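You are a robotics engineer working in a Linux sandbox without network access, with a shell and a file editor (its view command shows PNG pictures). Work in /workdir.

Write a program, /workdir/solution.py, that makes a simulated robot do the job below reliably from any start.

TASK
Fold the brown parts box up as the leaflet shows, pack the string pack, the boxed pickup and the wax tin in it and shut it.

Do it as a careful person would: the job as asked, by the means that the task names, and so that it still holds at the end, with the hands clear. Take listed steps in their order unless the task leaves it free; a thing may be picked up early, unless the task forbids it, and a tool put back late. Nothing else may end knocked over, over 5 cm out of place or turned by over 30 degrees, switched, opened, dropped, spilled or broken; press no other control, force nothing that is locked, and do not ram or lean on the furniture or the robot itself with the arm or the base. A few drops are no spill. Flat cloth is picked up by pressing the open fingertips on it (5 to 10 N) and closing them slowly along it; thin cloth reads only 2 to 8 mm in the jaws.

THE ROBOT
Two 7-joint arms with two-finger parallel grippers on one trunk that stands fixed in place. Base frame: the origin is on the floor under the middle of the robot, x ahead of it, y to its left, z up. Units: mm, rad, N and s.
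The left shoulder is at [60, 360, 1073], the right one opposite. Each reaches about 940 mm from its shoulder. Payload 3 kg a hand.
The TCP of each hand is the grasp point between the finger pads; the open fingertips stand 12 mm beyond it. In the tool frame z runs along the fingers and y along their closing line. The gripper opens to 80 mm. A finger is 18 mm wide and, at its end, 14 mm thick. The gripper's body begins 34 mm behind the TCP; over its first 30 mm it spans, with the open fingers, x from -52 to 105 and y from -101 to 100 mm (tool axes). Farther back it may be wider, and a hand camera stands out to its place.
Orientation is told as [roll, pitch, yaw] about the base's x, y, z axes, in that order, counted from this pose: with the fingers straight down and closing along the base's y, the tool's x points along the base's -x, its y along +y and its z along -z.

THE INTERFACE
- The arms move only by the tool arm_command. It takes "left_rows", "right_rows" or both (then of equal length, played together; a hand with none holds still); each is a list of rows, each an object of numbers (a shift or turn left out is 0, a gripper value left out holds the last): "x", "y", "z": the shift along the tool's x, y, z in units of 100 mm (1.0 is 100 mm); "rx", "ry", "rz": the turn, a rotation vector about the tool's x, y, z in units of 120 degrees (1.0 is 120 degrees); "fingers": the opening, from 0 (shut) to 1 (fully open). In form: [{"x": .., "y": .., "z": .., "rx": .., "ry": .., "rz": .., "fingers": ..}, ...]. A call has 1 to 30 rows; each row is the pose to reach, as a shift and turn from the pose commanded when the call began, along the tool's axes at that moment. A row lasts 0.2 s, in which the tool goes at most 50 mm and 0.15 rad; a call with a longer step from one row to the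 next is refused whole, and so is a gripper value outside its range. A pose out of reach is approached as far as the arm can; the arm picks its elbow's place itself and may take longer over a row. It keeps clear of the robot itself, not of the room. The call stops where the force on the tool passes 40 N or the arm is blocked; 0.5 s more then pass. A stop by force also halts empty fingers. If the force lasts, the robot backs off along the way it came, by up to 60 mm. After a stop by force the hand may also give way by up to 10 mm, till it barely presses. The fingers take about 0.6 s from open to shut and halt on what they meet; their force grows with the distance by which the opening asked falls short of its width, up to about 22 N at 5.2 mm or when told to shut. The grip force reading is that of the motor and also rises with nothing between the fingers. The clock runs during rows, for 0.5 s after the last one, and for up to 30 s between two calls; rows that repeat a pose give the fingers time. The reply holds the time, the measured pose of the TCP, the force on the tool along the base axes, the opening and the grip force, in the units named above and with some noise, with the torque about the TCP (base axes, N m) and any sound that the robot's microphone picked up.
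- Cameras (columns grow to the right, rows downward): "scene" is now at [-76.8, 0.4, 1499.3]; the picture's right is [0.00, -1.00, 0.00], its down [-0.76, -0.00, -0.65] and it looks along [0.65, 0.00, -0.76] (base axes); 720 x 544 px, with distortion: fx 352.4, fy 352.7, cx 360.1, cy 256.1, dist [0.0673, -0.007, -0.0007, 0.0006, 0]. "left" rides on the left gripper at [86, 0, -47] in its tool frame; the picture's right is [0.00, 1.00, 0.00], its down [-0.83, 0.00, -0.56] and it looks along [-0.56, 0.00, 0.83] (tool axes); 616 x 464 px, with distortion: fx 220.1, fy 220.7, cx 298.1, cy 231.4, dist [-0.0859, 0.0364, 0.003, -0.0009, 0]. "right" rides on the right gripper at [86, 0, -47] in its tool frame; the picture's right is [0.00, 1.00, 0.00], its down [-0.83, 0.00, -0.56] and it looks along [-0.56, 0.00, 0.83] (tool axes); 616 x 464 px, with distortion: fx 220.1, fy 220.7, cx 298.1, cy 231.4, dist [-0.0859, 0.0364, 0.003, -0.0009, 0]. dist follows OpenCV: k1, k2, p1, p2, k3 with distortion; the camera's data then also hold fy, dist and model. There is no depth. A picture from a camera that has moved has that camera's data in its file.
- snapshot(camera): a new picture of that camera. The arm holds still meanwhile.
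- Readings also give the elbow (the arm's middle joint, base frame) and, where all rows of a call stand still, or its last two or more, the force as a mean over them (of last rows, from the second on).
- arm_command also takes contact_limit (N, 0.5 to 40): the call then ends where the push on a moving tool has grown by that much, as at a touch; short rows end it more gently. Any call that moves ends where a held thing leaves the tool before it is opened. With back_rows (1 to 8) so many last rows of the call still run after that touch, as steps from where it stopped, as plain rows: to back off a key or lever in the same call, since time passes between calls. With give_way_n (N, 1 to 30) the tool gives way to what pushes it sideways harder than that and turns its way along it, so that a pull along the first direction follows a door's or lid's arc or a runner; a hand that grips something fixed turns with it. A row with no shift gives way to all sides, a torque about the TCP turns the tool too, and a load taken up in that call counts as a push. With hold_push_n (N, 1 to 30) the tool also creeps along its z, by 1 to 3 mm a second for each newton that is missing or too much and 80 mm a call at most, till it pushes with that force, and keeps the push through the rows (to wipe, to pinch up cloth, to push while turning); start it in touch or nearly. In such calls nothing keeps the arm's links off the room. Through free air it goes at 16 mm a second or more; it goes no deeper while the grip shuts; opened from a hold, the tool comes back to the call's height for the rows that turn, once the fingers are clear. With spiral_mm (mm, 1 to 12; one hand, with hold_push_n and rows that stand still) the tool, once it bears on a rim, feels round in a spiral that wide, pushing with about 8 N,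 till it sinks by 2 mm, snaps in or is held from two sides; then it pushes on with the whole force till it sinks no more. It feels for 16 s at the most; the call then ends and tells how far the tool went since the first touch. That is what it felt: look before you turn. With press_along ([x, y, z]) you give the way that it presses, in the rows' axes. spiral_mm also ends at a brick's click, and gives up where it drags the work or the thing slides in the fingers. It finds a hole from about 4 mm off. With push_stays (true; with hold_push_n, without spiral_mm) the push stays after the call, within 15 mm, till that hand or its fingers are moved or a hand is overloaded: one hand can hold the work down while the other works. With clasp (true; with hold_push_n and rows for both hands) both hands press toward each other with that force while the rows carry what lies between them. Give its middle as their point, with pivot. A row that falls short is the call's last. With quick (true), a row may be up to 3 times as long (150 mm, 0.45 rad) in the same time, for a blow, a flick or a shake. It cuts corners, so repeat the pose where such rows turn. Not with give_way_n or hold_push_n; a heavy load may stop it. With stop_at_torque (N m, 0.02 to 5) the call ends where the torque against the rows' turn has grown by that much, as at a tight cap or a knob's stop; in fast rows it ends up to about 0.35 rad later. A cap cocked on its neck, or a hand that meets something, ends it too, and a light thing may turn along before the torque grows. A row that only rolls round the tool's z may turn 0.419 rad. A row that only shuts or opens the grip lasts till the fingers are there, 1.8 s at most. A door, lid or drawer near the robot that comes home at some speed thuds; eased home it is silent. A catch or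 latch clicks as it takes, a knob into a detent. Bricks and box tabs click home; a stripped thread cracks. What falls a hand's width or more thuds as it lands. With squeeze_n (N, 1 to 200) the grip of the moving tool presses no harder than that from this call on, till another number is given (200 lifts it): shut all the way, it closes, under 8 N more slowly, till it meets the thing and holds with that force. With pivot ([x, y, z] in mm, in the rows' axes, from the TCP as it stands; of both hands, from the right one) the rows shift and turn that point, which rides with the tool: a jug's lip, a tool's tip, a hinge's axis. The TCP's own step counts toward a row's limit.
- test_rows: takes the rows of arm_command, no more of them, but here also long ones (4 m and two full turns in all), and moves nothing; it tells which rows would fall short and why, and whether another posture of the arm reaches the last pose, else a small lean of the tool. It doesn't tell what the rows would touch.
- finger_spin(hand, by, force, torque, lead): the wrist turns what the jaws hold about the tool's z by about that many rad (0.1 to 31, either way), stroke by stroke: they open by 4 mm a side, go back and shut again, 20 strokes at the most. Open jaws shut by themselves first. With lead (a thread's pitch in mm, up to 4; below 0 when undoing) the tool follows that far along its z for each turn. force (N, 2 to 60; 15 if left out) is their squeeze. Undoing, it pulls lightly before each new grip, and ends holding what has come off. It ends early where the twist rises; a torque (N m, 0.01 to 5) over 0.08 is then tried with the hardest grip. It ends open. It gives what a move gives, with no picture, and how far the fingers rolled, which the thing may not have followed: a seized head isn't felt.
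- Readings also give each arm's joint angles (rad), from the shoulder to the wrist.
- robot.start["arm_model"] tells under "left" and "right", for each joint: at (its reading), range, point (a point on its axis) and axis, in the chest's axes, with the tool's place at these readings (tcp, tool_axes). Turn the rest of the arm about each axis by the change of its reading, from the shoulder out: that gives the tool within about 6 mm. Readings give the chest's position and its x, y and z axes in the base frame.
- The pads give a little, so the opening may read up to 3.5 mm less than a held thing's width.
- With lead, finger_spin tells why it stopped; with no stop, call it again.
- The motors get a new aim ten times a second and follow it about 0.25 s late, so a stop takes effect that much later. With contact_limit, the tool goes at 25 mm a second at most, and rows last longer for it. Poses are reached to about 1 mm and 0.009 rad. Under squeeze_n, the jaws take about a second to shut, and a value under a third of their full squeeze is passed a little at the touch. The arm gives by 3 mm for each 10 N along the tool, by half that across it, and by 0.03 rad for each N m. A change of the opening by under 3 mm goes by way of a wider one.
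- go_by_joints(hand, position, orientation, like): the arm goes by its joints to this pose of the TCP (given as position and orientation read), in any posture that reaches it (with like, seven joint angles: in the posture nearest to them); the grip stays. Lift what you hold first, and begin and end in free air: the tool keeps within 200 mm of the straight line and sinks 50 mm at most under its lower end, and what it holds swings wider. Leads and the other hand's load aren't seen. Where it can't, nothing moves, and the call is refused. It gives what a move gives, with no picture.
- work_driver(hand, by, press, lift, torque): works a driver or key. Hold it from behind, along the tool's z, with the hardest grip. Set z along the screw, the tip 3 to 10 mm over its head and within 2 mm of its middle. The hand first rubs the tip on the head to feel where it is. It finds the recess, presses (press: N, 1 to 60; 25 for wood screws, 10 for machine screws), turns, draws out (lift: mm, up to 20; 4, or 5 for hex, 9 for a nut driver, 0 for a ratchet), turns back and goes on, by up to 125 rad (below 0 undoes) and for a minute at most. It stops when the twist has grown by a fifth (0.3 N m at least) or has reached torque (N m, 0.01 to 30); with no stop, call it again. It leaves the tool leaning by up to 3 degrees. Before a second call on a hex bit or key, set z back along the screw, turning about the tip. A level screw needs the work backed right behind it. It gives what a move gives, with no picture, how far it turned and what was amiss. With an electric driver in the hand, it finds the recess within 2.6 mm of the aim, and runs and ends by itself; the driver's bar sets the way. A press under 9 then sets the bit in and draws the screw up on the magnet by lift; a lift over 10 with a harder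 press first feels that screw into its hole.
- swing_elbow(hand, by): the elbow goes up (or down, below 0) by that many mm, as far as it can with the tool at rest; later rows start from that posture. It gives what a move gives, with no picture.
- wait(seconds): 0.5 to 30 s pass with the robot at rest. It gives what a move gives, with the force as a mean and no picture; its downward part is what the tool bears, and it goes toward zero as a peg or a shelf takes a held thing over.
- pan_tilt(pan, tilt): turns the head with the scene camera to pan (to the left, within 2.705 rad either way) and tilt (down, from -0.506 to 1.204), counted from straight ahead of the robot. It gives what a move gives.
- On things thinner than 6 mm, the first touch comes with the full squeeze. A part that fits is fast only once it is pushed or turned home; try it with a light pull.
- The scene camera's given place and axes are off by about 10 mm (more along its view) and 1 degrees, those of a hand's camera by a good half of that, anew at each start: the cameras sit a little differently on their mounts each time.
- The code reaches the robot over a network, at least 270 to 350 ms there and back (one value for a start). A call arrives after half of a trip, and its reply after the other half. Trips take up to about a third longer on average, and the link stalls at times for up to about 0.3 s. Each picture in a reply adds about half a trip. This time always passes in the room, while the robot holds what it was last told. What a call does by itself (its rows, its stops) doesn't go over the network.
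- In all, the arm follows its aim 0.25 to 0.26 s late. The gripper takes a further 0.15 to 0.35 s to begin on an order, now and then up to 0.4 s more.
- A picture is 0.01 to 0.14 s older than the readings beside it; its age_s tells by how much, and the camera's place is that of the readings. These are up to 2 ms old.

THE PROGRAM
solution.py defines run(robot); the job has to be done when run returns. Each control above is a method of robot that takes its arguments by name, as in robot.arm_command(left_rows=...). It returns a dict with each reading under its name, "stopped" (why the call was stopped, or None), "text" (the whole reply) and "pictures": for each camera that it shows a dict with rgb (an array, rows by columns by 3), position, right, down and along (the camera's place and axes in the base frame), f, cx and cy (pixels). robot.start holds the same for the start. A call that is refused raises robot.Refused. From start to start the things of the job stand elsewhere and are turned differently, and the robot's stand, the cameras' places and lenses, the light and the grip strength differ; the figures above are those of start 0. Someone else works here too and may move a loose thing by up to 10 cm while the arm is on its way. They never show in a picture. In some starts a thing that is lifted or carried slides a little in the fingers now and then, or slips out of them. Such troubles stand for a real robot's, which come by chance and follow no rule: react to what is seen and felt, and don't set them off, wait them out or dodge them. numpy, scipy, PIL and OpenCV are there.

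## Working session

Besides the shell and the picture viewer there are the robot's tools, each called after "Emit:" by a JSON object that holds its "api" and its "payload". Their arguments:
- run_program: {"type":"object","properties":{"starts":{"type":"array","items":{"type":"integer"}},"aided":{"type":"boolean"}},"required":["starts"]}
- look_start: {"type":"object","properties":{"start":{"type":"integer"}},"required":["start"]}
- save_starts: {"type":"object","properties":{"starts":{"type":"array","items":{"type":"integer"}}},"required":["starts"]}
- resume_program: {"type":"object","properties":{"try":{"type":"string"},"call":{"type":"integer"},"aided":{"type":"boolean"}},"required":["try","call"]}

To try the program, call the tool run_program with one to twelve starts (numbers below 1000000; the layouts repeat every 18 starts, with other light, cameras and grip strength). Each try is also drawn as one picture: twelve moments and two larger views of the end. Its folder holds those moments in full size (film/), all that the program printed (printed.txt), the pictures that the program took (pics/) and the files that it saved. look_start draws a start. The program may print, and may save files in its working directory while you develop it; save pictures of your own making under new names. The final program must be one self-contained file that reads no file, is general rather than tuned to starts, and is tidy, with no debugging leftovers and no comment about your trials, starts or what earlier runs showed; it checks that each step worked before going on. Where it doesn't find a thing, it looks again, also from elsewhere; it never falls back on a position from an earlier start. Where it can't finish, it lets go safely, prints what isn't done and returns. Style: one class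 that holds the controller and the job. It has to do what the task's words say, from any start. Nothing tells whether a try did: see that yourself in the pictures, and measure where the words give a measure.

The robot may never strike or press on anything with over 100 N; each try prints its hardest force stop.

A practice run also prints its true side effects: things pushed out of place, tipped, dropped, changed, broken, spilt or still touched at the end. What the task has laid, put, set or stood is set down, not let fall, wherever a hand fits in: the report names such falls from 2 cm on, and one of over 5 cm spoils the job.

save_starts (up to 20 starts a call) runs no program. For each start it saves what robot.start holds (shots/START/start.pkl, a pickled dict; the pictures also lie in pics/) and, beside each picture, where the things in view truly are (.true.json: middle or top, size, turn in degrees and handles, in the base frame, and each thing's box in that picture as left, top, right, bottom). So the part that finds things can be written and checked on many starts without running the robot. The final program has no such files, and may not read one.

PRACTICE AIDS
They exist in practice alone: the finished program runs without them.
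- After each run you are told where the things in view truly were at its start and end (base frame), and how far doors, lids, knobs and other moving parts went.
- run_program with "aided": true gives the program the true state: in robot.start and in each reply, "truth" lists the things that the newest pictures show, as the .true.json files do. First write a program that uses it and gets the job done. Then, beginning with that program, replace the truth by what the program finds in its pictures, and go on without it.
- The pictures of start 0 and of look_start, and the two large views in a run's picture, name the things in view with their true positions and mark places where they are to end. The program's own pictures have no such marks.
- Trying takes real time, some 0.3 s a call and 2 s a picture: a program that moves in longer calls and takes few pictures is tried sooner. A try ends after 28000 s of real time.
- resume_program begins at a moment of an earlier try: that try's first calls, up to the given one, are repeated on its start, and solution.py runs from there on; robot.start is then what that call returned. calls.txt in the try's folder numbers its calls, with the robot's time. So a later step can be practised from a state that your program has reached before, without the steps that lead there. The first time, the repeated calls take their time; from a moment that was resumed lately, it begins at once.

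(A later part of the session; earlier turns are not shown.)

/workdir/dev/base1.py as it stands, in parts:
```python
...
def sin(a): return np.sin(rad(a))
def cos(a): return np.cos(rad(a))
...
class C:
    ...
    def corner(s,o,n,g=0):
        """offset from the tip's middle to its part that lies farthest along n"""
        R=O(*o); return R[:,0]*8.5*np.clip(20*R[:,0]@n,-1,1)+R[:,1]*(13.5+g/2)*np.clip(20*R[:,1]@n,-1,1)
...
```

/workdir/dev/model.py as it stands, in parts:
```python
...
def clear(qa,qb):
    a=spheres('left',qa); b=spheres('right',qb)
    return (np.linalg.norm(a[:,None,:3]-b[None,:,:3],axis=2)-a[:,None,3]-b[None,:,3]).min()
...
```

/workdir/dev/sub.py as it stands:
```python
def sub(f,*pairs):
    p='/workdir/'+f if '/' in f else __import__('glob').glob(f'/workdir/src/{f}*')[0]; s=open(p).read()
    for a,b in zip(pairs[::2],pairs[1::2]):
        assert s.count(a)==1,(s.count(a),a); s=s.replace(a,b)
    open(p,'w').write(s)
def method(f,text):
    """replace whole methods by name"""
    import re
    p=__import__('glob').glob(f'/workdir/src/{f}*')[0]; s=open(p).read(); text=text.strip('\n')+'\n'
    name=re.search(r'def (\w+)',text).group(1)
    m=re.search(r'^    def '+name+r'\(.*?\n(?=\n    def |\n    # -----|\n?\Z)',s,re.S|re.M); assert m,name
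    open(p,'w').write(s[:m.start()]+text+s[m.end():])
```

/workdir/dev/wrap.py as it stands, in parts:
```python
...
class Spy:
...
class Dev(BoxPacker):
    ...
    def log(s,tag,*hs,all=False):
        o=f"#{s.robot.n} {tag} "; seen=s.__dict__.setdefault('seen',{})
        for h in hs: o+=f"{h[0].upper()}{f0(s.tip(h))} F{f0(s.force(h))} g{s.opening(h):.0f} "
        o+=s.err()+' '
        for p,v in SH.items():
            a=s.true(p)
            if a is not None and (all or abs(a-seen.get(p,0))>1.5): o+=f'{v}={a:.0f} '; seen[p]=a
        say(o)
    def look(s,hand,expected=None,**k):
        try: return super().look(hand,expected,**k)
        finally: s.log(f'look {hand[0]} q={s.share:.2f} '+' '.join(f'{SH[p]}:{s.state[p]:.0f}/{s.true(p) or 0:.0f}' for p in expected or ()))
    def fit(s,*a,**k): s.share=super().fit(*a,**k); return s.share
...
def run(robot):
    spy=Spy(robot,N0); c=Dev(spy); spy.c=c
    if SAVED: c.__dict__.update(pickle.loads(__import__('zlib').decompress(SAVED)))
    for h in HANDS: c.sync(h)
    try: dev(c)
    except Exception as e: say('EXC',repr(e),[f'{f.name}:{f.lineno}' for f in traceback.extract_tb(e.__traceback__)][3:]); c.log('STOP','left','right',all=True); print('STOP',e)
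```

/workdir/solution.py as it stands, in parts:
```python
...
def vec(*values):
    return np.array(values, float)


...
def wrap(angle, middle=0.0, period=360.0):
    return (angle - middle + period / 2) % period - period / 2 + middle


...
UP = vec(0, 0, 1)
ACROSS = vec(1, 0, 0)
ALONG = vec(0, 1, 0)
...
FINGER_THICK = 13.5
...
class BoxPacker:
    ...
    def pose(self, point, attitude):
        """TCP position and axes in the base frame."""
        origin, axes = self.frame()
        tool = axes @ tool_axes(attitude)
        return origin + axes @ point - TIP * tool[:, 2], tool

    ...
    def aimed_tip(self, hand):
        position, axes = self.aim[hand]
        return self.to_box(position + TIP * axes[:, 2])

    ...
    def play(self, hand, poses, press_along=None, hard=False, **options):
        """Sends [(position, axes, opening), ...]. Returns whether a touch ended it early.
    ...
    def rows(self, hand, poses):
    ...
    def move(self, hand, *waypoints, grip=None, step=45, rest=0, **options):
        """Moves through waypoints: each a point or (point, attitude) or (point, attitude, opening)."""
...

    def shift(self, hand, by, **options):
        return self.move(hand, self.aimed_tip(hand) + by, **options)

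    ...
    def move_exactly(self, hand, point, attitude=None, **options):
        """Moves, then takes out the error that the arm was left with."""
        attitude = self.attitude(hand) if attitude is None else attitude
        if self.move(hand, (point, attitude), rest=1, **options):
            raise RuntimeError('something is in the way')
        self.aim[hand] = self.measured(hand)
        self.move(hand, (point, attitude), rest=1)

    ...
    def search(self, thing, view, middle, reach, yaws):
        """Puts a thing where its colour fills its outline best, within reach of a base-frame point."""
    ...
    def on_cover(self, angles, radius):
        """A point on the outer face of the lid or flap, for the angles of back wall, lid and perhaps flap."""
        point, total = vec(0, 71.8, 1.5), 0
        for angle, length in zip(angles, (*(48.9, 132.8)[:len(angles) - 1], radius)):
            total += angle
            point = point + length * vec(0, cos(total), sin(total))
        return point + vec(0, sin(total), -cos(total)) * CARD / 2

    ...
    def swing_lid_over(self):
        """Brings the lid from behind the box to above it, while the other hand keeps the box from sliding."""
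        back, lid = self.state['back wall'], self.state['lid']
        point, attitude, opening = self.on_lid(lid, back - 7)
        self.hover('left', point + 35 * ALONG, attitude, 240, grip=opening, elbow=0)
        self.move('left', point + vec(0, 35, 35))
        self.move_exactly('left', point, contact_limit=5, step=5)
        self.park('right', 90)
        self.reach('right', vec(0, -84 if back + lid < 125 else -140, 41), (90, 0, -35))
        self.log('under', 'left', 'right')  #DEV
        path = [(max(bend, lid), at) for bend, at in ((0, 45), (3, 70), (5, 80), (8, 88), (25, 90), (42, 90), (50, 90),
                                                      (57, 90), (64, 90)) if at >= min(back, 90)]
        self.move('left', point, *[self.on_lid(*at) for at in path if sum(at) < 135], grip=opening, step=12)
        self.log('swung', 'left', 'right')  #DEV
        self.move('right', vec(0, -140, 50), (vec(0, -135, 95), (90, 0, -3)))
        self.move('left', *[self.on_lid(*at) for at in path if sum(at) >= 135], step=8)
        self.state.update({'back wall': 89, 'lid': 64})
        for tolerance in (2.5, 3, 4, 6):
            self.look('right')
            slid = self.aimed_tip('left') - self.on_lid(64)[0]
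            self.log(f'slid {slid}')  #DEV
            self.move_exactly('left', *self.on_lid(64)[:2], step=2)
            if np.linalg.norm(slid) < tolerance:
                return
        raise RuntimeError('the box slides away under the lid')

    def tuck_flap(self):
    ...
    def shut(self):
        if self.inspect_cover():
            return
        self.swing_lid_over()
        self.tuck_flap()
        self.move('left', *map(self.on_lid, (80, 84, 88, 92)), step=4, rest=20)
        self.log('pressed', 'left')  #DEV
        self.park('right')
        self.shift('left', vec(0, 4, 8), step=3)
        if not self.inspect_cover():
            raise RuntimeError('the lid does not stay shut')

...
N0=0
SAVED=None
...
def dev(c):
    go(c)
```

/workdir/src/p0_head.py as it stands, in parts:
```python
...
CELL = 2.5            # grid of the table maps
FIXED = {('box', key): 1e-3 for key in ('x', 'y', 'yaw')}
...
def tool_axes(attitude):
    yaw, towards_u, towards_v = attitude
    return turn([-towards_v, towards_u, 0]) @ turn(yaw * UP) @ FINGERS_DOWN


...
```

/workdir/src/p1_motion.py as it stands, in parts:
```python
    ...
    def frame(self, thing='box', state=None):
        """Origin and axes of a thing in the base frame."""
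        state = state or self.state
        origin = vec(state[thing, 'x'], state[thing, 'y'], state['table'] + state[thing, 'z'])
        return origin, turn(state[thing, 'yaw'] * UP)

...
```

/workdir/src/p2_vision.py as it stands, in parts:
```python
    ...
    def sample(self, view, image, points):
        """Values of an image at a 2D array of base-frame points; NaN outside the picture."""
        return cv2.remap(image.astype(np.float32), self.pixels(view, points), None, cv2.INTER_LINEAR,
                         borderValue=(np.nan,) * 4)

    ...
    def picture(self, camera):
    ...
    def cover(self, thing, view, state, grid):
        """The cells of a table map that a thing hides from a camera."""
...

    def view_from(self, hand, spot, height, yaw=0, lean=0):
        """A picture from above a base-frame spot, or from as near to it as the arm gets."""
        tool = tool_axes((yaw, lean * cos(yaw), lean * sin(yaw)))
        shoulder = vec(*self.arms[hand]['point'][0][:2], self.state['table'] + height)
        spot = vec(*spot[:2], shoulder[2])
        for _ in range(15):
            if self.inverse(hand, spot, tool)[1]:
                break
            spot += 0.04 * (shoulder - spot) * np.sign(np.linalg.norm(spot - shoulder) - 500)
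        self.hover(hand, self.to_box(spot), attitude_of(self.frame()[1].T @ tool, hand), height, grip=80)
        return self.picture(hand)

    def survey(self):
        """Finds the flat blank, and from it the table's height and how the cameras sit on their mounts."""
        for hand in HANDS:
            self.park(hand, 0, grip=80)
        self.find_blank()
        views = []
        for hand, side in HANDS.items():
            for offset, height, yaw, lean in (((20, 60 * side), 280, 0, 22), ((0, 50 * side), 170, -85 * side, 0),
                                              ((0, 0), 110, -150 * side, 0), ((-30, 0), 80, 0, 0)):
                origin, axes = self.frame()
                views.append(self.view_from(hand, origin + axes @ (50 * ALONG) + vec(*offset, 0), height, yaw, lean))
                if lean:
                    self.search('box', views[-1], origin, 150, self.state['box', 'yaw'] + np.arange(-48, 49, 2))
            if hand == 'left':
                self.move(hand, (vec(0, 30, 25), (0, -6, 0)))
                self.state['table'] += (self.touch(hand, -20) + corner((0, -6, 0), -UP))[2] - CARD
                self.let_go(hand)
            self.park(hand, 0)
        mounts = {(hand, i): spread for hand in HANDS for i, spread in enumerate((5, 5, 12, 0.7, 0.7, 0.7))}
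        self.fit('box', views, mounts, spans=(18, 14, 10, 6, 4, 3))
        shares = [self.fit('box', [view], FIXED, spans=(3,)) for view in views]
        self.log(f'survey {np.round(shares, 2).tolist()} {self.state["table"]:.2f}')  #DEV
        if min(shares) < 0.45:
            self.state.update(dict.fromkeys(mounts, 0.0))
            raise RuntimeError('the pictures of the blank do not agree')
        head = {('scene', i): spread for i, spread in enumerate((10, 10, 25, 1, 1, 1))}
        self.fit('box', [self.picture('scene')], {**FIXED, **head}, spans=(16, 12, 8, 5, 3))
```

```bash
cd /workdir; cat > /tmp/e.py <<'E'
from sub import *
sub('p2','''    def view_from(self, hand''','''    def learn_bench_colour(self, views):
        """Corrects each camera's colour of the table by what it shows right around the box."""
        grid, around = self.grid(self.frame()[0], 400), {}
        for view in views:
            distance = CELL * cv2.distanceTransform(1 - self.cover('box', view, self.state, grid), cv2.DIST_L2, 3)
            seen = self.sample(view, view['colour'], grid)[(distance > 15) & (distance < 50)]
            around.setdefault(view['camera'], []).extend(seen)
        errors = {camera: np.nanmedian(seen, 0) * [1, 1, 0] for camera, seen in around.items()}
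        for camera, error in errors.items():
            self.bench_colour[camera] += error
        for view in views:
            view['colour'] -= errors[view['camera']]
            view.pop('box', None)

    def view_from(self, hand''',
'''        self.fit('box', views, mounts, spans=(18, 14, 10, 6, 4, 3))
''','''        self.fit('box', views, mounts, spans=(18, 14, 10, 6))
        self.learn_bench_colour(views)
        self.fit('box', views, mounts, spans=(10, 6, 4, 3))
''',
'''        self.fit('box', [self.picture('scene')], {**FIXED, **head}, spans=(16, 12, 8, 5, 3))
''','''        views = [self.picture('scene')]
        self.learn_bench_colour(views)
        self.fit('box', views, {**FIXED, **head}, spans=(16, 12, 8, 5, 3))
''',
'''            self.state.update(dict.fromkeys(mounts, 0.0))
''','''            self.state.update(dict.fromkeys(mounts, 0.0))
            self.bench_colour.clear()
''')
E
dev/py /tmp/e.py; for s in 1 16 9 10 13; do echo "## $s"; grep -A60 '== pack_wax' runs/049_start$s/log.txt | grep -v 'look l' | cut -c1-190; done
```

```text
## 1
#574 == pack_wax_tin t=1197 real=1044 J=0.31r4 box[1.2 -0.5]y-0.2 Ns=89 Fs=89 NFe=90 NBe=92 FBe=88 F=89 T=90 B=34 Lid=-0 Nw=92 Fw=92 Fl=50 
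#589 under L[0 253 72] F[-0 1 0] g0 R[-0 -84 41] F[0 1 0] g0 box[-0.4 -0.3]y0.1 
#590 swung L[-0 50 73] F[-1 1 2] g76 R[-0 -84 41] F[0 -0 -1] g0 box[-0.4 -0.3]y0.1 FBe=90 B=90 Lid=41 
#593 look r q=0.99  box[0.2 -0.5]y0.2 Lid=60 
#593 slid [1.  6.8 0. ] box[0.2 -0.5]y0.2 
#596 look r q=0.99  box[-0.4 -0.2]y0.5 
#596 slid [1.  7.2 0. ] box[-0.4 -0.2]y0.5 
#599 look r q=0.95  box[-0.5 -0.6]y0.1 Lid=61 
#599 slid [0.9 5.5 0. ] box[-0.5 -0.6]y0.1 
#602 look r q=0.95  box[0.1 -0.4]y-0.1 
#602 slid [-0.2  4.4  0. ] box[0.1 -0.4]y-0.1 
#606 ready L[-0 43 62] F[1 1 1] g76 R[0 -118 85] F[0 0 -0] g0 box[-0.4 -4.3]y-0.1 
#607 tucked L[-0 43 62] F[2 2 2] g76 R[1 -66 59] F[0 -3 -0] g0 box[-0.4 -4.3]y-0.1 Fl=104 
#608 entered L[1 39 57] F[2 2 7] g76 R[0 -66 57] F[-0 -2 -3] g0 box[0.3 -7.4]y-1.2 Lid=71 Fl=119 
#609 left it L[0 39 55] F[1 1 5] g76 R[0 -136 68] F[0 1 0] g0 box[0.3 -7.4]y-1.2 Lid=74 Fl=94 
   !#610 stopped in row 6 (left hand): the force on the tool passed its limit at 42 N (the readings are from after the stop); the commanded pose is now the measured one
TROUBLE RuntimeError('stopped in row 6 (left hand): the force on the tool passed its limit at 42 N (the readings are from after  ['shut:1286', 'move:265', 'play:233']
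#610 at L[3 37 65] F[-0 0 1] g80 R[1 -138 68] F[-0 -1 -1] g0 box[0.8 -11.5]y-1.8 Ns=89 Fs=89 NBe=92 FBe=90 F=89 T=90 I=89 B=90 Lid=74 Nw=92 Fw=92 Fl=63 
#637 under L[-0 138 110] F[0 -0 -0] g40 R[1 -84 41] F[1 0 0] g0 box[0.1 0.3]y-0.2 
#638 swung L[-0 51 73] F[-0 1 -0] g76 R[0 -84 41] F[1 -2 -1] g0 box[0.7 -3.8]y-0.2 B=84 Lid=49 
#641 look r q=0.92  box[0.1 -0.9]y0.4 NBe=90 Lid=68 
#641 slid [-0.9  5.8  0. ] box[0.1 -0.9]y0.4 
#644 look r q=0.92  box[0.2 -0.7]y0.4 B=88 Lid=66 
#644 slid [0.1 0.2 0. ] box[0.2 -0.7]y0.4 
#648 ready L[-0 43 62] F[-0 0 0] g75 R[1 -118 83] F[0 -0 -1] g0 box[0.2 -0.7]y0.4 
#649 tucked L[-0 44 63] F[-1 2 1] g76 R[1 -66 59] F[0 -2 -0] g0 box[0.2 -0.7]y0.4 Fl=96 
#650 entered L[0 40 53] F[1 3 2] g76 R[2 -67 59] F[1 -3 -0] g0 box[1.1 -1.8]y-0.2 Lid=79 Fl=102 
#651 left it L[-0 40 53] F[0 0 1] g76 R[1 -137 69] F[-0 0 1] g0 box[1.1 -1.8]y-0.2 Fl=93 
#652 pressed L[0 41 46] F[0 -2 2] g76 box[1.1 -1.8]y-0.2 Lid=95 Fl=85 
#665 == shut t=1366 real=1177 J=0.32l4 box[-0.5 -0.0]y0.2 Ns=90 Fs=89 NBe=90 FBe=90 F=89 T=90 I=89 B=88 Nw=92 Fl=85 
## 16
#666 == pack_wax_tin t=1361 real=1186 J=0.06r7 box[1.9 0.9]y-0.2 Ns=89 Fs=89 NFe=90 NBe=92 FBe=92 F=89 T=90 B=36 Lid=-0 Nw=90 Fw=91 Fl=49 
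#682 under L[-0 251 76] F[-0 -0 -0] g0 R[-1 -85 42] F[0 -0 -1] g0 box[0.2 1.2]y0.4 
#683 swung L[-2 50 74] F[1 3 2] g76 R[-1 -85 42] F[0 -1 1] g0 box[0.1 0.2]y0.4 B=91 Lid=41 
#686 look r q=0.91  box[-0.5 -0.7]y0.0 Lid=61 
#686 slid [0.4 3.1 0. ] box[-0.5 -0.7]y0.0 
#689 look r q=0.81  box[-0.8 -0.0]y0.6 
#689 slid [-1.2  3.8  0. ] box[-0.8 -0.0]y0.6 
#692 look r q=0.86  box[-0.2 -0.7]y0.4 Lid=63 
#692 slid [0.3 2.4 0. ] box[-0.2 -0.7]y0.4 
#696 ready L[-0 43 63] F[1 0 1] g76 R[1 -119 86] F[0 -0 -0] g0 box[-0.4 -1.7]y0.4 
#697 tucked L[-0 43 63] F[0 3 2] g76 R[0 -65 58] F[-0 -3 -1] g0 box[-0.4 -1.7]y0.4 Fl=102 
#698 entered L[1 42 64] F[-7 10 24] g76 R[0 -66 55] F[4 -5 -8] g0 box[0.2 -3.8]y-0.3 
#699 left it L[-0 40 53] F[-0 1 2] g76 R[-1 -135 70] F[-1 1 1] g0 box[0.2 -3.8]y-0.3 Lid=75 Fl=45 
TROUBLE RuntimeError('the flap does not go in') ['shut:1285', 'tuck_flap:1279']
#699 at L[-0 40 53] F[-0 1 2] g76 R[-1 -135 70] F[-1 1 1] g0 box[0.2 -3.8]y-0.3 Ns=89 Fs=89 NBe=92 FBe=92 F=89 T=90 I=89 B=90 Lid=75 Nw=90 Fw=91 Fl=45 
#726 under L[1 139 108] F[-1 -0 1] g39 R[1 -83 41] F[-0 -0 1] g0 box[-0.2 0.6]y-0.1 
#727 swung L[1 50 73] F[-0 1 -0] g76 R[1 -84 41] F[0 -1 1] g0 box[1.3 -2.7]y-0.7 B=84 Lid=49 
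#730 look r q=0.89  box[-0.7 -0.5]y-0.2 Lid=68 
#730 slid [-2.1  4.2  0. ] box[-0.7 -0.5]y-0.2 
#733 look r q=0.83  box[-0.5 -0.3]y0.2 B=89 Lid=66 
#733 slid [-0.1  0.2  0. ] box[-0.5 -0.3]y0.2 
#737 ready L[-0 43 62] F[1 -0 2] g76 R[-0 -119 85] F[-0 -0 1] g0 box[-0.5 -0.3]y0.2 
#738 tucked L[-0 43 62] F[-1 1 1] g76 R[0 -64 58] F[-1 -2 -1] g0 box[-0.5 -0.3]y0.2 B=86 Lid=69 Fl=100 
#739 entered L[0 42 52] F[0 2 1] g76 R[0 -65 59] F[0 -3 0] g0 box[-0.2 1.7]y-0.4 NBe=89 FBe=89 Lid=81 Fl=96 
#740 left it L[0 42 52] F[-1 2 1] g76 R[-1 -134 67] F[-1 -0 -0] g0 box[-0.2 1.7]y-0.4 Fl=93 
#741 pressed L[1 42 46] F[1 0 2] g76 box[-0.2 1.7]y-0.4 Lid=94 Fl=86 
#754 == shut t=1525 real=1323 J=0.32l4 box[0.3 1.5]y-0.3 Ns=90 Fs=89 NBe=90 FBe=90 F=89 T=90 I=90 B=88 Lid=95 Nw=89 Fl=85 
## 9
#629 == pack_wax_tin t=1305 real=1158 J=0.32l4 box[2.2 -0.3]y-0.1 Ns=89 Fs=89 NFe=90 NBe=92 FBe=91 F=89 T=90 B=34 Lid=-0 Nw=90 Fw=92 Fl=49 
#646 under L[-0 253 74] F[0 0 -0] g0 R[0 -84 41] F[-0 1 -0] g0 box[1.3 -0.3]y0.2 
#647 swung L[-0 52 72] F[-1 1 2] g76 R[0 -84 42] F[1 1 -1] g0 box[1.2 -1.2]y0.2 B=91 Lid=39 
#650 look r q=0.96  box[0.6 -1.2]y0.3 Lid=61 
#650 slid [1.  4.9 0. ] box[0.6 -1.2]y0.3 
#653 look r q=0.94  box[1.1 -1.6]y0.5 
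#653 slid [0.1 5.7 0. ] box[1.1 -1.6]y0.5 
#656 look r q=0.91  box[1.2 -1.6]y0.3 
#656 slid [-0.2  4.1  0. ] box[1.2 -1.6]y0.3 
#659 look r q=0.90  box[1.0 -1.4]y0.3 
#659 slid [0.1 2.1 0. ] box[1.0 -1.4]y0.3 
#663 ready L[-0 43 63] F[-1 -0 2] g76 R[-1 -118 84] F[-1 0 -1] g0 box[1.0 -1.4]y0.3 Lid=63 
#664 tucked L[-0 43 63] F[-0 1 2] g76 R[-1 -65 57] F[-0 -2 0] g0 box[0.1 -1.3]y-0.2 Fl=99 
#665 entered L[2 39 59] F[1 -0 4] g77 R[-1 -66 55] F[-1 -1 -1] g0 box[1.8 -3.5]y-0.8 Lid=69 Fl=112 
#666 left it L[1 40 56] F[-0 2 5] g76 R[-0 -136 67] F[-0 1 1] g0 box[1.8 -3.5]y-0.8 B=89 Lid=74 Fl=96 
#667 pressed L[0 40 47] F[1 1 1] g76 box[1.8 -3.5]y-0.8 NBe=90 Lid=94 Fl=86 
#680 == shut t=1397 real=1240 J=0.31l4 box[0.8 -1.2]y0.3 Ns=90 Fs=89 NBe=90 FBe=90 F=89 T=90 I=89 B=88 Lid=95 Nw=90 Fl=85 
## 10
#621 == pack_wax_tin t=1313 real=1136 J=0.32l4 box[1.3 0.4]y-0.2 Ns=89 Fs=89 NFe=90 NBe=92 FBe=89 F=89 T=90 B=35 Lid=-0 Nw=91 Fw=91 Fl=52 
#637 under L[-1 251 75] F[0 0 -0] g0 R[1 -84 41] F[0 -0 0] g0 box[0.5 1.4]y0.3 
#638 swung L[-2 51 74] F[-1 2 1] g76 R[1 -83 41] F[-1 -0 1] g0 box[0.4 0.4]y0.3 B=90 Lid=40 
#641 look r q=0.98  box[0.4 -0.2]y0.0 Lid=59 
#641 slid [1.6 6.2 0. ] box[0.4 -0.2]y0.0 
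#644 look r q=0.94  box[0.5 -0.6]y-0.4 Lid=61 
#644 slid [0.9 6.6 0. ] box[0.5 -0.6]y-0.4 
#647 look r q=0.97  box[0.3 0.0]y-0.0 
#647 slid [0.2 5.6 0. ] box[0.3 0.0]y-0.0 
#650 look r q=0.92  box[0.9 0.0]y0.2 
#650 slid [-0.2  4.1  0. ] box[0.9 0.0]y0.2 
#654 ready L[0 43 62] F[0 -0 1] g76 R[-1 -118 84] F[0 -0 -0] g0 box[0.5 -3.0]y0.2 Lid=63 
#655 tucked L[-0 44 62] F[1 1 1] g76 R[1 -63 57] F[-0 -1 -0] g0 box[0.5 -3.0]y0.2 Fl=106 
#656 entered L[1 39 56] F[1 3 5] g76 R[1 -64 57] F[0 -3 -2] g0 box[1.4 -4.1]y-0.4 FBe=91 Lid=72 Fl=117 
#657 left it L[1 40 55] F[1 1 5] g76 R[0 -133 67] F[0 -0 0] g0 box[1.4 -4.1]y-0.4 Fl=98 
#658 pressed L[-1 41 46] F[-1 0 2] g76 box[0.3 -5.0]y-0.4 NBe=90 B=88 Lid=94 Fl=85 
#671 == shut t=1407 real=1214 J=0.31l4 box[-0.2 0.4]y-0.2 Ns=90 Fs=89 NBe=90 FBe=90 F=89 T=90 I=89 B=88 Nw=91 Fl=85 
## 13
#560 == pack_wax_tin t=1155 real=1022 J=0.32l4 box[0.1 1.1]y-0.2 Ns=89 Fs=89 NFe=90 NBe=92 FBe=90 F=89 T=91 B=34 Lid=-1 Nw=92 Fw=91 Fl=50 
#576 under L[-0 252 73] F[2 -0 -1] g0 R[-0 -84 40] F[-0 0 1] g0 box[-1.3 1.7]y0.3 
#577 swung L[-1 52 73] F[2 1 2] g76 R[-0 -85 40] F[-0 1 -0] g0 box[-1.7 -0.2]y0.3 B=90 Lid=41 
#580 look r q=0.96  box[-0.2 -0.4]y0.1 Lid=62 
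#580 slid [1.4 4.  0. ] box[-0.2 -0.4]y0.1 
#583 look r q=0.97  box[-0.1 -0.3]y0.2 
#583 slid [1.6 4.8 0. ] box[-0.1 -0.3]y0.2 
#586 look r q=0.97  box[-0.1 -0.8]y-0.4 
#586 slid [0.8 3.4 0. ] box[-0.1 -0.8]y-0.4 
#590 ready L[0 43 62] F[0 0 1] g76 R[-0 -119 83] F[-1 0 0] g0 box[-0.5 -2.8]y-0.4 
#591 tucked L[0 43 62] F[0 2 1] g76 R[1 -67 57] F[-1 -2 -0] g0 box[-0.5 -2.8]y-0.4 Lid=64 Fl=101 
#592 entered L[1 39 55] F[1 2 7] g76 R[1 -66 57] F[-0 -3 -4] g0 box[0.1 -4.9]y-0.9 Lid=73 Fl=116 
#593 left it L[1 39 53] F[1 1 3] g76 R[-0 -135 68] F[0 -0 -0] g0 box[0.1 -4.9]y-0.9 Lid=77 Fl=96 
#594 pressed L[1 39 46] F[0 1 2] g76 box[0.1 -4.9]y-0.9 Lid=93 Fl=87 
#607 == shut t=1246 real=1090 J=0.32l4 box[-1.1 -2.4]y0.0 Ns=90 Fs=89 NBe=90 FBe=90 F=89 T=90 I=89 B=88 Lid=94 Nw=92 Fl=86 
```

```bash
cd /workdir; cat > dev/mk.py <<'E'
#!/usr/bin/env python3
# mk.py "stmts" [run:checkpoint[:call] ...]   | mk.py final
import sys,glob,re,zlib
W='/workdir/'
src=''.join(open(f).read() for f in sorted(glob.glob(W+'src/p*.py')))
if sys.argv[1]=='final':
    src=''.join(l for l in src.splitlines(True) if '#DEV' not in l)
else:
    am=[l for l in open(W+'dev/base1.py') if l.startswith('AM0=')][0]
    saved=[]
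    for a in sys.argv[2:]:
        r,*n=a.split(':'); d=glob.glob(f'{W}runs/{r}')[0]
        t=float(re.search(rf'^#{n[0]} == \S+ t=(\d+)',open(d+'/log.txt').read(),re.M).group(1))
        saved.append((t,int(n[-1]),zlib.compress(open(f'{d}/s{int(n[0]):03d}.pkl','rb').read())))
    src+=open(W+'dev/wrap.py').read()+am+f'SAVED={saved!r}\n'+open(W+'dev/exp.py').read()+'def dev(c):\n    '+sys.argv[1]+'\n'
open(W+'solution.py','w').write(src); compile(src,'s','exec'); print('built')
E
cat > /tmp/e.py <<'E'
from sub import *
sub('dev/wrap.py','''    spy=Spy(robot,N0); c=Dev(spy); spy.c=c
    if SAVED: c.__dict__.update(pickle.loads(__import__('zlib').decompress(SAVED)))
''','''    spy=Spy(robot,0); c=Dev(spy); spy.c=c
    if SAVED:
        t,n,blob=min(SAVED,key=lambda x:abs(x[0]-spy.start['t'])); spy.n+=n
        c.__dict__.update(pickle.loads(__import__('zlib').decompress(blob)))
''')
method('p5','''
    def on_lid(self, lid, back=90, slid=(0, 0)):
        """The waypoint at which one finger leads the lid while the other comes to lie behind the back wall."""
        total = back + lid
        radius = np.interp(total, (30, 45, 73, 96, 132), (142, 120, 110, 92, 69)) - 0.9 * slid[1]
        opening = np.interp(total, (73, 96), (0, 76))
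        lean = np.interp(total, (132, 154, 166, 182), (52, 31, 24, 5))
        leading = opening / 2 + FINGER_THICK * np.clip((180 - total - lean) / 20, 0, 1)
        point = self.on_cover((back, lid), radius) + vec(0, cos(lean), -sin(lean)) * leading
        return point + slid[0] * ACROSS, vec(0, 4, lean), opening
''')
sub('p5','''        self.state.update({'back wall': 89, 'lid': 64})
        for tolerance in (2.5, 3, 4, 6):
            self.look('right')
            slid = self.aimed_tip('left') - self.on_lid(64)[0]
            self.log(f'slid {slid}')  #DEV
            self.move_exactly('left', *self.on_lid(64)[:2], step=2)
            if np.linalg.norm(slid) < tolerance:
                return
        raise RuntimeError('the box slides away under the lid')
''','''        self.state.update({'back wall': 89, 'lid': 62})
        self.look('right')
        slid = self.aimed_tip('left') - self.on_lid(64)[0]
        self.log(f'slid {slid}')  #DEV
        if np.linalg.norm(slid) > 14:
            raise RuntimeError('the box slides away under the lid')
        self.move('left', self.on_lid(64, slid=slid), step=2)
        return slid
''','''while the other hand keeps the box from sliding."""''','''while the other hand keeps the box from sliding.

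        Returns how far the leading finger has slid on the lid.
        """''',
'''        self.swing_lid_over()
        self.tuck_flap()
        self.move('left', *map(self.on_lid, (80, 84, 88, 92)), step=4, rest=20)
''','''        slid = self.swing_lid_over()
        self.tuck_flap(slid)
        path = [self.on_lid(lid, slid=slid * (1, (92 - lid) / 12, 1)) for lid in (80, 84, 88, 92)]
        if self.move('left', *path[:2], step=3, contact_limit=12):
            raise RuntimeError('the flap stands on the front wall')
        self.move('left', *path[2:], step=4, rest=20)
''')
method('p5','''
    def tuck_flap(self, slid):
        """Bends the flap in, no farther than needed, and leads it down behind the front wall along with the lid."""
        def on_flap(lid, flap):
            attitude = vec(90, 0, -np.interp(lid + flap, (120, 162, 176), (3, 20, 27)))
            radius = np.interp(flap, (50, 98), (29, 26))
            return self.on_cover((90, lid, flap), radius) - corner(attitude, ALONG), attitude

        flap = np.clip(self.state['flap'], 25, 50)
        point, attitude = on_flap(64, flap)
        self.move('right', vec(0, -135, 125), (vec(*point[:2], 125), attitude))
        self.move_exactly('right', point + 8 * UP)
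        self.log('ready', 'left', 'right')  #DEV
        for a in np.linspace(flap, 100, 8)[:-1]:  #DEV
            self.move('right', on_flap(64, a), step=5); self.log(f'bend {a:.0f}', 'left', 'right'); flap = a  #DEV
        self.move('right', *[on_flap(64, angle) for angle in np.linspace(flap, 100, 8)], step=5)
        self.log('tucked', 'left', 'right')  #DEV
        lids = np.arange(65, 75)
        self.move_both([self.on_lid(lid, slid=slid) for lid in lids], [on_flap(lid, min(lid + 35, 103)) for lid in lids])
        self.log('both', 'left', 'right')  #DEV
        self.move('left', self.on_lid(78, slid=slid), step=2, contact_limit=12)
        self.log('entered', 'left', 'right')  #DEV
        self.shift('right', -8 * ALONG, step=2)
        self.log('eased', 'left', 'right')  #DEV
        self.shift('right', vec(0, -70, 10))
        self.log('left it', 'left', 'right')  #DEV
''')
sub('p1','''    def shift(self, hand, by''','''    def move_both(self, left, right):
        """Moves both hands in step through waypoints that lie close together."""
        left, right = ([(*self.pose(*waypoint[:2]), None) for waypoint in path] for path in (left, right))
        self.play('left', left, right_rows=self.rows('right', right))
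        self.aim['right'] = right[-1][:2]

    def shift(self, hand, by''')
E
dev/py /tmp/e.py && dev/mk.py "go(c,'shut')" 049_start1:574 049_start16:666 049_start10:621
```

```text
built
```

Emit:
{"api": "resume_program", "payload": {"try": "049_start1", "call": 574, "aided": true}}

```text
start 1: the program ran to its end; ended at 1499 s after 164 calls; force stops 0; side effects: none; picture: runs/050_start1/film.png
truly, at the start (base frame, mm): brown parts box middle [636.0, 81.0, 741.0], turned 18.0 degrees; string pack middle [791.0, 226.0, 748.0], turned 87.0 degrees; brown parts box inside top [635.0, 83.0, 743.0], turned 18.0 degrees; boxed pickup middle [859.0, 36.0, 750.0], turned 156.0 degrees; wax tin middle [734.0, -168.0, 749.0], turned -171.0 degrees; brown parts box left lid wing middle [487.0, 234.0, 741.0], turned to 0.0 degrees (shut 90.0, open 0.0); brown parts box lid middle [579.0, 260.0, 741.0], turned to -0.0 degrees (shut 90.0, open 0.0); brown parts box lid flap middle [553.0, 342.0, 741.0], turned to 0.0 degrees (shut 90.0, open 0.0); brown parts box left back ear middle [506.0, 140.0, 741.0], turned to 0.0 degrees (shut 90.0, open 0.0); brown parts box back wall middle [606.0, 173.0, 741.0], turned to -0.0 degrees (shut 90.0, open 0.0); brown parts box right lid wing middle [669.0, 291.0, 741.0], turned to 0.0 degrees (shut 90.0, open 0.0); brown parts box inner wall middle [681.0, -63.0, 741.0], turned to 0.0 degrees (shut 90.0, open 0.0); brown parts box right back ear middle [708.0, 204.0, 741.0], turned to 0.0 degrees (shut 90.0, open 0.0); brown parts box left front ear middle [564.0, -44.0, 741.0], turned to -0.0 degrees (shut 90.0, open 0.0); brown parts box left side middle [534.0, 49.0, 741.0], turned to -0.0 degrees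 (shut 90.0, open 0.0); brown parts box wall top middle [673.0, -37.0, 741.0], turned to -0.0 degrees (shut 90.0, open 0.0)
truly, at the end (base frame, mm): brown parts box middle [616.0, -24.0, 741.0], turned 5.0 degrees; string pack middle [572.0, -22.0, 751.0], turned 95.0 degrees; brown parts box inside top [615.0, -22.0, 743.0], turned 5.0 degrees; boxed pickup middle [644.0, 16.0, 753.0], turned -173.0 degrees; wax tin middle [644.0, -38.0, 752.0], turned 122.0 degrees; brown parts box left lid wing middle [534.0, 38.0, 843.0], turned to 91.9 degrees (shut 90.0, open 0.0); brown parts box lid middle [608.0, 63.0, 844.0], turned to 52.6 degrees (shut 90.0, open 0.0); brown parts box wall top middle [621.0, -92.0, 791.0], turned to 88.8 degrees (shut 90.0, open 0.0); brown parts box front wall middle [622.0, -95.0, 766.0], turned to 89.4 degrees (shut 90.0, open 0.0); brown parts box lid flap middle [611.0, 33.0, 923.0], turned to 30.8 degrees (shut 90.0, open 0.0); brown parts box inner wall middle [621.0, -88.0, 766.0], turned to 90.4 degrees (shut 90.0, open 0.0); brown parts box back wall middle [608.0, 63.0, 761.0], turned to 51.0 degrees (shut 90.0, open 0.0); brown parts box left back ear middle [557.0, 38.0, 765.0], turned to 92.8 degrees (shut 90.0, open 0.0); brown parts box left side middle [535.0, -31.0, 766.0], turned to 91.6 degrees (shut 90.0, open 0.0); brown parts box right lid wing middle [686.0, 51.0, 843.0], turned to 91.1 degrees (shut 90.0, open 0.0)
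truly, parts that move: brown parts box left lid wing turns from 90 (shut) to 0 (open) degrees: 0 at the start, 0 to 166.5 on the way, 91.9 at the end; brown parts box lid turns from 90 (shut) to 0 (open) degrees: -0 at the start, -0.5 to 89 on the way, 52.6 at the end; brown parts box lid flap turns from 90 (shut) to 0 (open) degrees: 0 at the start, 0 to 92.9 on the way, 30.8 at the end; brown parts box left back ear turns from 90 (shut) to 0 (open) degrees: 0 at the start, -10 to 166.4 on the way, 92.8 at the end; brown parts box back wall turns from 90 (shut) to 0 (open) degrees: -0 at the start, -0.8 to 90.6 on the way, 51 at the end; brown parts box right lid wing turns from 90 (shut) to 0 (open) degrees: 0 at the start, 0 to 165.9 on the way, 91.1 at the end; brown parts box inner wall turns from 90 (shut) to 0 (open) degrees: 0 at the start, 0 to 124.9 on the way, 90.4 at the end; brown parts box right back ear turns from 90 (shut) to 0 (open) degrees: 0 at the start, -9.1 to 165.2 on the way, 91.8 at the end
shut: the lid does not stay shut
shut: the lid does not stay shut
shut: the box is not seen where it should be
shut: something is in the way
FAILED shut
```

```bash
cd /workdir; cut -c1-190 runs/050*/log.txt
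```

```text
#578 look l q=1.00 B:30/34 Lid:4/-0 Fl:48/50 box[-0.3 -0.3]y0.1 
#589 under L[0 252 72] F[1 -1 -1] g0 R[-0 -85 41] F[0 0 -1] g0 box[-0.3 -0.3]y0.1 
#590 swung L[1 50 73] F[-0 2 1] g76 R[-1 -85 41] F[0 1 0] g0 box[-0.5 -1.3]y0.1 FBe=90 B=90 Lid=41 
#593 look r q=0.98  box[-0.2 -0.9]y0.2 Lid=60 
#593 slid [1.2 7.3 0. ] box[-0.2 -0.9]y0.2 
#597 ready L[2 49 61] F[-0 0 1] g76 R[0 -83 107] F[-0 -1 -1] g0 box[-0.2 -0.9]y0.2 Lid=62 
#598 bend 47 L[2 49 60] F[0 2 1] g76 R[0 -83 100] F[-0 1 1] g0 box[-0.2 -0.9]y0.2 
#599 bend 55 L[2 48 60] F[-1 -0 0] g76 R[-1 -82 96] F[0 -1 0] g0 box[-0.2 -0.9]y0.2 Fl=56 
#600 bend 62 L[2 49 60] F[-1 0 1] g76 R[-0 -79 94] F[0 -1 0] g0 box[-0.2 -0.9]y0.2 B=89 Lid=65 Fl=61 
#601 bend 70 L[2 49 60] F[-1 0 -0] g76 R[-2 -76 90] F[-0 -1 -0] g0 box[-0.0 0.1]y0.2 B=86 Lid=69 Fl=63 
#602 bend 77 L[2 49 60] F[-1 0 2] g76 R[-1 -73 87] F[1 -1 0] g0 box[-0.0 0.1]y0.2 NBe=89 Lid=71 Fl=67 
#603 bend 85 L[2 49 60] F[-0 0 1] g76 R[-1 -70 84] F[-1 -2 0] g0 box[0.2 2.1]y0.2 Fl=73 
#604 bend 92 L[2 49 60] F[-0 1 1] g76 R[-1 -67 82] F[-1 -3 1] g0 box[0.4 3.1]y0.2 Fl=76 
#605 tucked L[2 49 61] F[0 3 1] g76 R[-1 -65 82] F[0 -3 -0] g0 box[-0.3 5.2]y-0.3 
#606 both L[2 47 56] F[-3 5 6] g76 R[-0 -67 62] F[-1 -4 9] g0 box[-0.3 5.2]y-0.3 Lid=77 Fl=80 
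#607 entered L[2 48 58] F[-5 7 15] g76 R[-0 -67 62] F[-1 -4 8] g0 box[-0.3 5.2]y-0.3 
#608 eased L[1 46 51] F[1 -0 0] g76 R[-1 -74 58] F[0 -1 0] g0 box[-0.3 5.2]y-0.3 Lid=83 Fl=53 
#609 left it L[1 46 51] F[0 0 1] g76 R[-1 -143 70] F[-0 0 0] g0 box[-0.3 5.2]y-0.3 Fl=51 
#611 pressed L[3 40 51] F[-2 3 9] g76 box[1.4 2.9]y-0.3 B=91 Lid=87 Fl=22 
#619 look l q=0.99 B:51/51 Lid:52/52 Fl:37/36 box[-0.4 1.3]y0.2 B=51 Lid=52 Fl=36 
TROUBLE RuntimeError('the lid does not stay shut') ['shut:1328']
#619 at L[-62 47 320] F[-1 1 1] g80 R[-212 -403 199] F[0 -1 1] g0 box[-0.4 1.3]y0.2 Ns=89 Fs=89 NFe=90 NBe=89 FBe=89 T=90 I=89 B=51 Lid=52 Nw=92 Fw=91 Fl=36 
#627 look l q=0.99 F:90/0 T:88/90 I:92/89 B:50/51 Lid:53/52 Fl:36/36 Ns:90/89 NFe:90/90 NBe:92/89 Nw:93/92 Fs:92/89 FFe:90/0 FBe:91/89 Fw:91/91 box[-0.6 1.4]y0.2 
#635 look l q=0.99 B:50/51 Lid:53/52 Fl:36/36 box[-0.5 1.6]y0.2 
#645 under L[-0 131 86] F[0 -0 -0] g76 R[0 -84 41] F[1 0 0] g0 box[-0.5 1.6]y0.2 
#646 swung L[2 59 75] F[2 4 7] g77 R[1 -87 41] F[-1 -5 -0] g0 box[0.5 -6.5]y-0.4 NBe=100 FBe=92 B=72 Lid=58 Nw=90 
#649 look r q=0.95  box[0.0 -1.6]y0.3 NBe=91 FBe=90 B=84 Lid=68 Nw=92 
#649 slid [-0.7  7.9  0. ] box[0.0 -1.6]y0.3 
#653 ready L[-0 49 59] F[-0 -0 1] g76 R[-0 -85 112] F[-0 0 1] g0 box[0.0 -1.6]y0.3 Lid=71 
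#654 bend 38 L[-0 49 59] F[0 0 0] g76 R[-0 -87 104] F[1 1 0] g0 box[0.0 -1.6]y0.3 
#655 bend 47 L[-0 49 59] F[-1 0 0] g76 R[0 -86 99] F[0 -1 1] g0 box[0.0 -1.6]y0.3 
#656 bend 55 L[-0 49 59] F[-1 -0 1] g76 R[0 -84 95] F[0 0 0] g0 box[0.0 -1.6]y0.3 Fl=46 
#657 bend 64 L[-0 49 59] F[-1 -0 1] g76 R[-1 -81 91] F[0 -1 0] g0 box[-0.8 -0.5]y-0.2 Fl=52 
#658 bend 73 L[-0 49 59] F[0 0 -0] g76 R[-0 -78 88] F[-1 -1 0] g0 box[0.3 0.4]y-0.2 Fl=57 
#659 bend 82 L[-0 50 59] F[-1 -0 1] g76 R[-1 -74 85] F[1 -1 -1] g0 box[-0.4 3.5]y-0.2 Fl=61 
#660 bend 91 L[-0 49 59] F[-1 1 1] g77 R[-0 -70 83] F[1 -1 1] g0 box[-0.2 5.5]y-0.2 Lid=73 
#661 tucked L[-0 50 59] F[-0 3 1] g77 R[-0 -66 81] F[0 -2 2] g0 box[-0.0 6.5]y-0.2 Fl=68 
#662 both L[0 48 53] F[0 3 1] g77 R[-0 -69 59] F[-1 -5 3] g0 box[0.1 7.5]y-0.2 B=86 Lid=81 
#663 entered L[0 48 52] F[-2 5 4] g77 R[-1 -69 58] F[-1 -6 1] g0 box[0.1 7.5]y-0.2 Lid=82 Fl=64 
#664 eased L[0 47 50] F[-1 1 1] g77 R[-0 -76 59] F[-0 -1 0] g0 box[0.1 7.5]y-0.2 Fl=46 
#665 left it L[0 47 51] F[0 1 1] g76 R[-1 -146 70] F[-0 0 0] g0 box[0.1 7.5]y-0.2 
#667 pressed L[1 41 51] F[1 2 10] g76 box[0.7 4.4]y-0.2 B=90 Lid=87 Fl=18 
#675 look l q=0.99 B:51/51 Lid:53/53 Fl:31/31 box[0.1 0.6]y0.2 B=51 Lid=53 Fl=31 
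TROUBLE RuntimeError('the lid does not stay shut') ['shut:1328']
#675 at L[-61 46 320] F[-1 -1 0] g80 R[-203 -401 202] F[-0 0 0] g0 box[0.1 0.6]y0.2 Ns=90 Fs=89 NFe=90 NBe=90 FBe=88 T=89 I=90 B=51 Lid=53 Nw=92 Fw=91 Fl=31 
#683 look l q=0.99 F:91/0 T:88/89 I:92/90 B:50/51 Lid:54/53 Fl:30/31 Ns:91/90 NFe:90/90 NBe:92/90 Nw:95/92 Fs:92/89 FFe:90/0 FBe:91/88 Fw:93/91 box[-0.1 1.2]y0.1 
#691 look l q=0.99 B:50/51 Lid:54/53 Fl:31/31 box[-0.2 1.4]y0.2 
#701 under L[0 130 86] F[0 -0 0] g76 R[0 -85 42] F[-1 -0 0] g0 box[-0.2 1.4]y0.2 
#702 swung L[4 64 78] F[-2 12 12] g76 R[1 -90 42] F[1 -7 -0] g0 box[2.6 -10.0]y-1.0 NBe=92 FBe=91 B=66 Lid=60 
#705 look r q=0.00  box[2.3 -41.1]y-1.5 NBe=99 FBe=95 B=68 Nw=90 
TROUBLE RuntimeError('the box is not seen where it should be') ['shut:1318', 'swing_lid_over:1281', 'look:1449', 'look:585']
#705 at L[6 45 80] F[-4 8 32] g78 R[-0 -135 97] F[-1 0 1] g0 box[2.3 -41.1]y-1.5 Ns=90 Fs=89 NFe=90 NBe=99 FBe=95 F=89 T=89 I=90 B=68 Lid=59 Nw=90 Fw=90 Fl=31 
#722 look l q=0.69 B:88/52 Lid:18/53 Fl:17/31 box[0.0 -28.1]y0.2 Ns=92 NBe=93 FBe=92 B=52 Lid=53 Nw=92 
TROUBLE RuntimeError('something is in the way') ['shut:1318', 'swing_lid_over:1272', 'reach:299', 'move_exactly:283']
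#731 at L[0 99 98] F[1 0 -1] g76 R[-2 -81 48] F[0 1 -1] g0 box[-0.2 -31.1]y0.8 Ns=92 Fs=90 NFe=90 FFe=90 F=89 T=89 I=90 B=51 Lid=53 Nw=92 Fw=91 
```

```bash
cd /workdir; cat > /tmp/e.py <<'E'
from sub import *
sub('p5','''        opening = np.interp(total, (73, 96), (0, 76))
''','''        opening = np.interp(total, (73, 96), (0, 76)) - slid[1]
''','''        self.move('left', self.on_lid(64, slid=slid), step=2)
''','''        self.move('left', self.on_lid(64, slid=slid), grip=76, step=1, rest=2)
''')
method('p5','''
    def tuck_flap(self, slid):
        """Bends the flap in by its tip, no farther than needed, and leads it down behind the front wall."""
        def against_tip(flap, gap=0, overlap=9):
            attitude = vec(90, 0, -np.interp(flap, (50, 98), (3, 8)))
            tip = self.on_cover((90, 64, flap), 40.5)
            return tip + overlap * tool_axes(attitude)[:, 2] - corner(attitude, ALONG) - gap * ALONG, attitude

        def on_face(lid):
            attitude = vec(90, 0, -np.interp(lid, (64, 74), (14, 26)))
            return self.on_cover((90, lid, min(lid + 36, 103)), 27) - corner(attitude, ALONG), attitude

        flap = np.clip(self.state['flap'], 25, 50)
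        self.move_exactly('right', *against_tip(flap, 25))
        self.log('ready', 'left', 'right')  #DEV
        self.move('right', *map(against_tip, np.linspace(flap, 100, 8)), step=8)
        self.log('tucked', 'left', 'right')  #DEV
        self.move('right', against_tip(100, overlap=4), step=3); self.log('half', 'left', 'right')  #DEV
        self.move('right', against_tip(100, overlap=0), on_face(64), step=3)
        self.log('on face', 'left', 'right')  #DEV
        self.move_both([self.on_lid(lid, slid=slid) for lid in range(65, 75)], map(on_face, range(65, 75)))
        self.log('both', 'left', 'right')  #DEV
        self.move('left', self.on_lid(78, slid=slid), step=2, contact_limit=12)
        self.log('entered', 'left', 'right')  #DEV
        self.shift('right', -8 * ALONG, step=2)
        self.log('eased', 'left', 'right')  #DEV
        self.shift('right', vec(0, -70, 10))
        self.log('left it', 'left', 'right')  #DEV
''')
E
dev/py /tmp/e.py && dev/mk.py "c.attempt(c.shut,1)" 049_start1:574 049_start16:666 049_start10:621
```

```text
built
```

Emit:
{"api": "resume_program", "payload": {"try": "049_start1", "call": 574, "aided": true}}

```text
start 1: the program ran to its end; ended at 1286 s after 44 calls; force stops 0; side effects: none; picture: runs/051_start1/film.png
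truly, at the start (base frame, mm): brown parts box middle [636.0, 81.0, 741.0], turned 18.0 degrees; string pack middle [791.0, 226.0, 748.0], turned 87.0 degrees; brown parts box inside top [635.0, 83.0, 743.0], turned 18.0 degrees; boxed pickup middle [859.0, 36.0, 750.0], turned 156.0 degrees; wax tin middle [734.0, -168.0, 749.0], turned -171.0 degrees; brown parts box left lid wing middle [487.0, 234.0, 741.0], turned to 0.0 degrees (shut 90.0, open 0.0); brown parts box lid middle [579.0, 260.0, 741.0], turned to -0.0 degrees (shut 90.0, open 0.0); brown parts box lid flap middle [553.0, 342.0, 741.0], turned to 0.0 degrees (shut 90.0, open 0.0); brown parts box left back ear middle [506.0, 140.0, 741.0], turned to 0.0 degrees (shut 90.0, open 0.0); brown parts box back wall middle [606.0, 173.0, 741.0], turned to -0.0 degrees (shut 90.0, open 0.0); brown parts box right lid wing middle [669.0, 291.0, 741.0], turned to 0.0 degrees (shut 90.0, open 0.0); brown parts box inner wall middle [681.0, -63.0, 741.0], turned to 0.0 degrees (shut 90.0, open 0.0); brown parts box right back ear middle [708.0, 204.0, 741.0], turned to 0.0 degrees (shut 90.0, open 0.0); brown parts box left front ear middle [564.0, -44.0, 741.0], turned to -0.0 degrees (shut 90.0, open 0.0); brown parts box left side middle [534.0, 49.0, 741.0], turned to -0.0 degrees (shut 90.0, open 0.0); brown parts box wall top middle [673.0, -37.0, 741.0], turned to -0.0 degrees (shut 90.0, open 0.0)
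truly, at the end (base frame, mm): brown parts box middle [606.0, 27.0, 741.0], turned 7.0 degrees; brown parts box inside top [606.0, 28.0, 743.0], turned 7.0 degrees; brown parts box back wall middle [597.0, 99.0, 766.0], turned to 87.6 degrees (shut 90.0, open 0.0); brown parts box wall top middle [615.0, -41.0, 791.0], turned to 90.2 degrees (shut 90.0, open 0.0); brown parts box left lid wing middle [530.0, 21.0, 769.0], turned to 91.5 degrees (shut 90.0, open 0.0); brown parts box lid middle [605.0, 34.0, 788.0], turned to 94.6 degrees (shut 90.0, open 0.0); brown parts box front wall middle [616.0, -45.0, 766.0], turned to 89.4 degrees (shut 90.0, open 0.0); brown parts box left side middle [525.0, 16.0, 766.0], turned to 89.6 degrees (shut 90.0, open 0.0); brown parts box inner wall middle [615.0, -38.0, 766.0], turned to 89.0 degrees (shut 90.0, open 0.0)
truly, parts that move: brown parts box left lid wing turns from 90 (shut) to 0 (open) degrees: 0 at the start, 0 to 92.1 on the way, 91.5 at the end; brown parts box lid turns from 90 (shut) to 0 (open) degrees: -0 at the start, -0.5 to 94.6 on the way, 94.6 at the end; brown parts box lid flap turns from 90 (shut) to 0 (open) degrees: 0 at the start, 0 to 108.1 on the way, 85.1 at the end; brown parts box left back ear turns from 90 (shut) to 0 (open) degrees: 0 at the start, 0 to 91.5 on the way, 89.5 at the end; brown parts box back wall turns from 90 (shut) to 0 (open) degrees: -0 at the start, -0 to 90.5 on the way, 87.6 at the end; brown parts box right lid wing turns from 90 (shut) to 0 (open) degrees: 0 at the start, 0 to 91.8 on the way, 91.2 at the end; brown parts box inner wall turns from 90 (shut) to 0 (open) degrees: 0 at the start, 0 to 89 on the way, 89 at the end; brown parts box right back ear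 turns from 90 (shut) to 0 (open) degrees: 0 at the start, 0 to 90.3 on the way, 89.5 at the end
```

```bash
cd /workdir; cut -c1-190 runs/051*/log.txt
```

```text
#578 look l q=1.00 B:30/34 Lid:4/-0 Fl:48/50 box[-0.4 -0.2]y0.1 
#589 under L[0 253 72] F[0 -1 0] g0 R[-0 -85 40] F[0 1 0] g0 box[-0.4 -0.2]y0.1 
#590 swung L[1 51 73] F[0 0 1] g76 R[-0 -85 40] F[-1 1 1] g0 box[0.5 -1.4]y0.1 FBe=90 B=90 Lid=40 
#593 look r q=0.97  box[-0.1 -1.5]y0.3 Lid=61 
#593 slid [0.9 4.7 0. ] box[-0.1 -1.5]y0.3 
#596 ready L[1 45 62] F[1 0 2] g71 R[-1 -118 85] F[0 -0 -0] g0 box[-0.4 -3.4]y0.3 
#597 tucked L[1 46 63] F[1 2 1] g71 R[1 -68 60] F[1 -2 -0] g0 box[-0.4 -3.4]y0.3 Fl=102 
#598 half L[1 46 64] F[-2 2 4] g71 R[-0 -69 64] F[1 -3 -2] g0 box[-0.4 -3.4]y0.3 
#599 on face L[2 46 64] F[2 1 3] g71 R[0 -65 80] F[0 -3 -1] g0 box[0.5 -4.6]y0.3 Fl=108 
#600 both L[1 43 55] F[1 2 3] g71 R[1 -67 56] F[-0 -2 1] g0 box[1.0 -0.6]y-0.3 NBe=89 B=86 Lid=78 Fl=97 
#601 entered L[1 42 54] F[0 1 1] g71 R[1 -67 56] F[-0 -2 -0] g0 box[1.0 -0.6]y-0.3 Lid=81 
#602 eased L[1 42 53] F[-0 1 3] g71 R[0 -74 57] F[-1 1 -0] g0 box[1.0 -0.6]y-0.3 Fl=93 
#603 left it L[0 42 53] F[-0 0 2] g71 R[-1 -143 66] F[0 0 -0] g0 box[1.0 -0.6]y-0.3 
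#605 pressed L[1 40 47] F[0 -0 0] g76 box[0.2 0.5]y-0.3 Lid=94 
#613 look l q=0.98 B:87/88 Lid:90/95 Fl:90/85 box[-0.7 1.2]y0.2 B=88 Fl=85 
#618 == shut t=1286 real=121 J=0.32l4 box[-0.7 1.2]y0.2 Ns=90 Fs=89 NBe=90 FBe=90 F=89 T=90 I=89 B=88 Lid=95 Nw=92 Fl=85 
```

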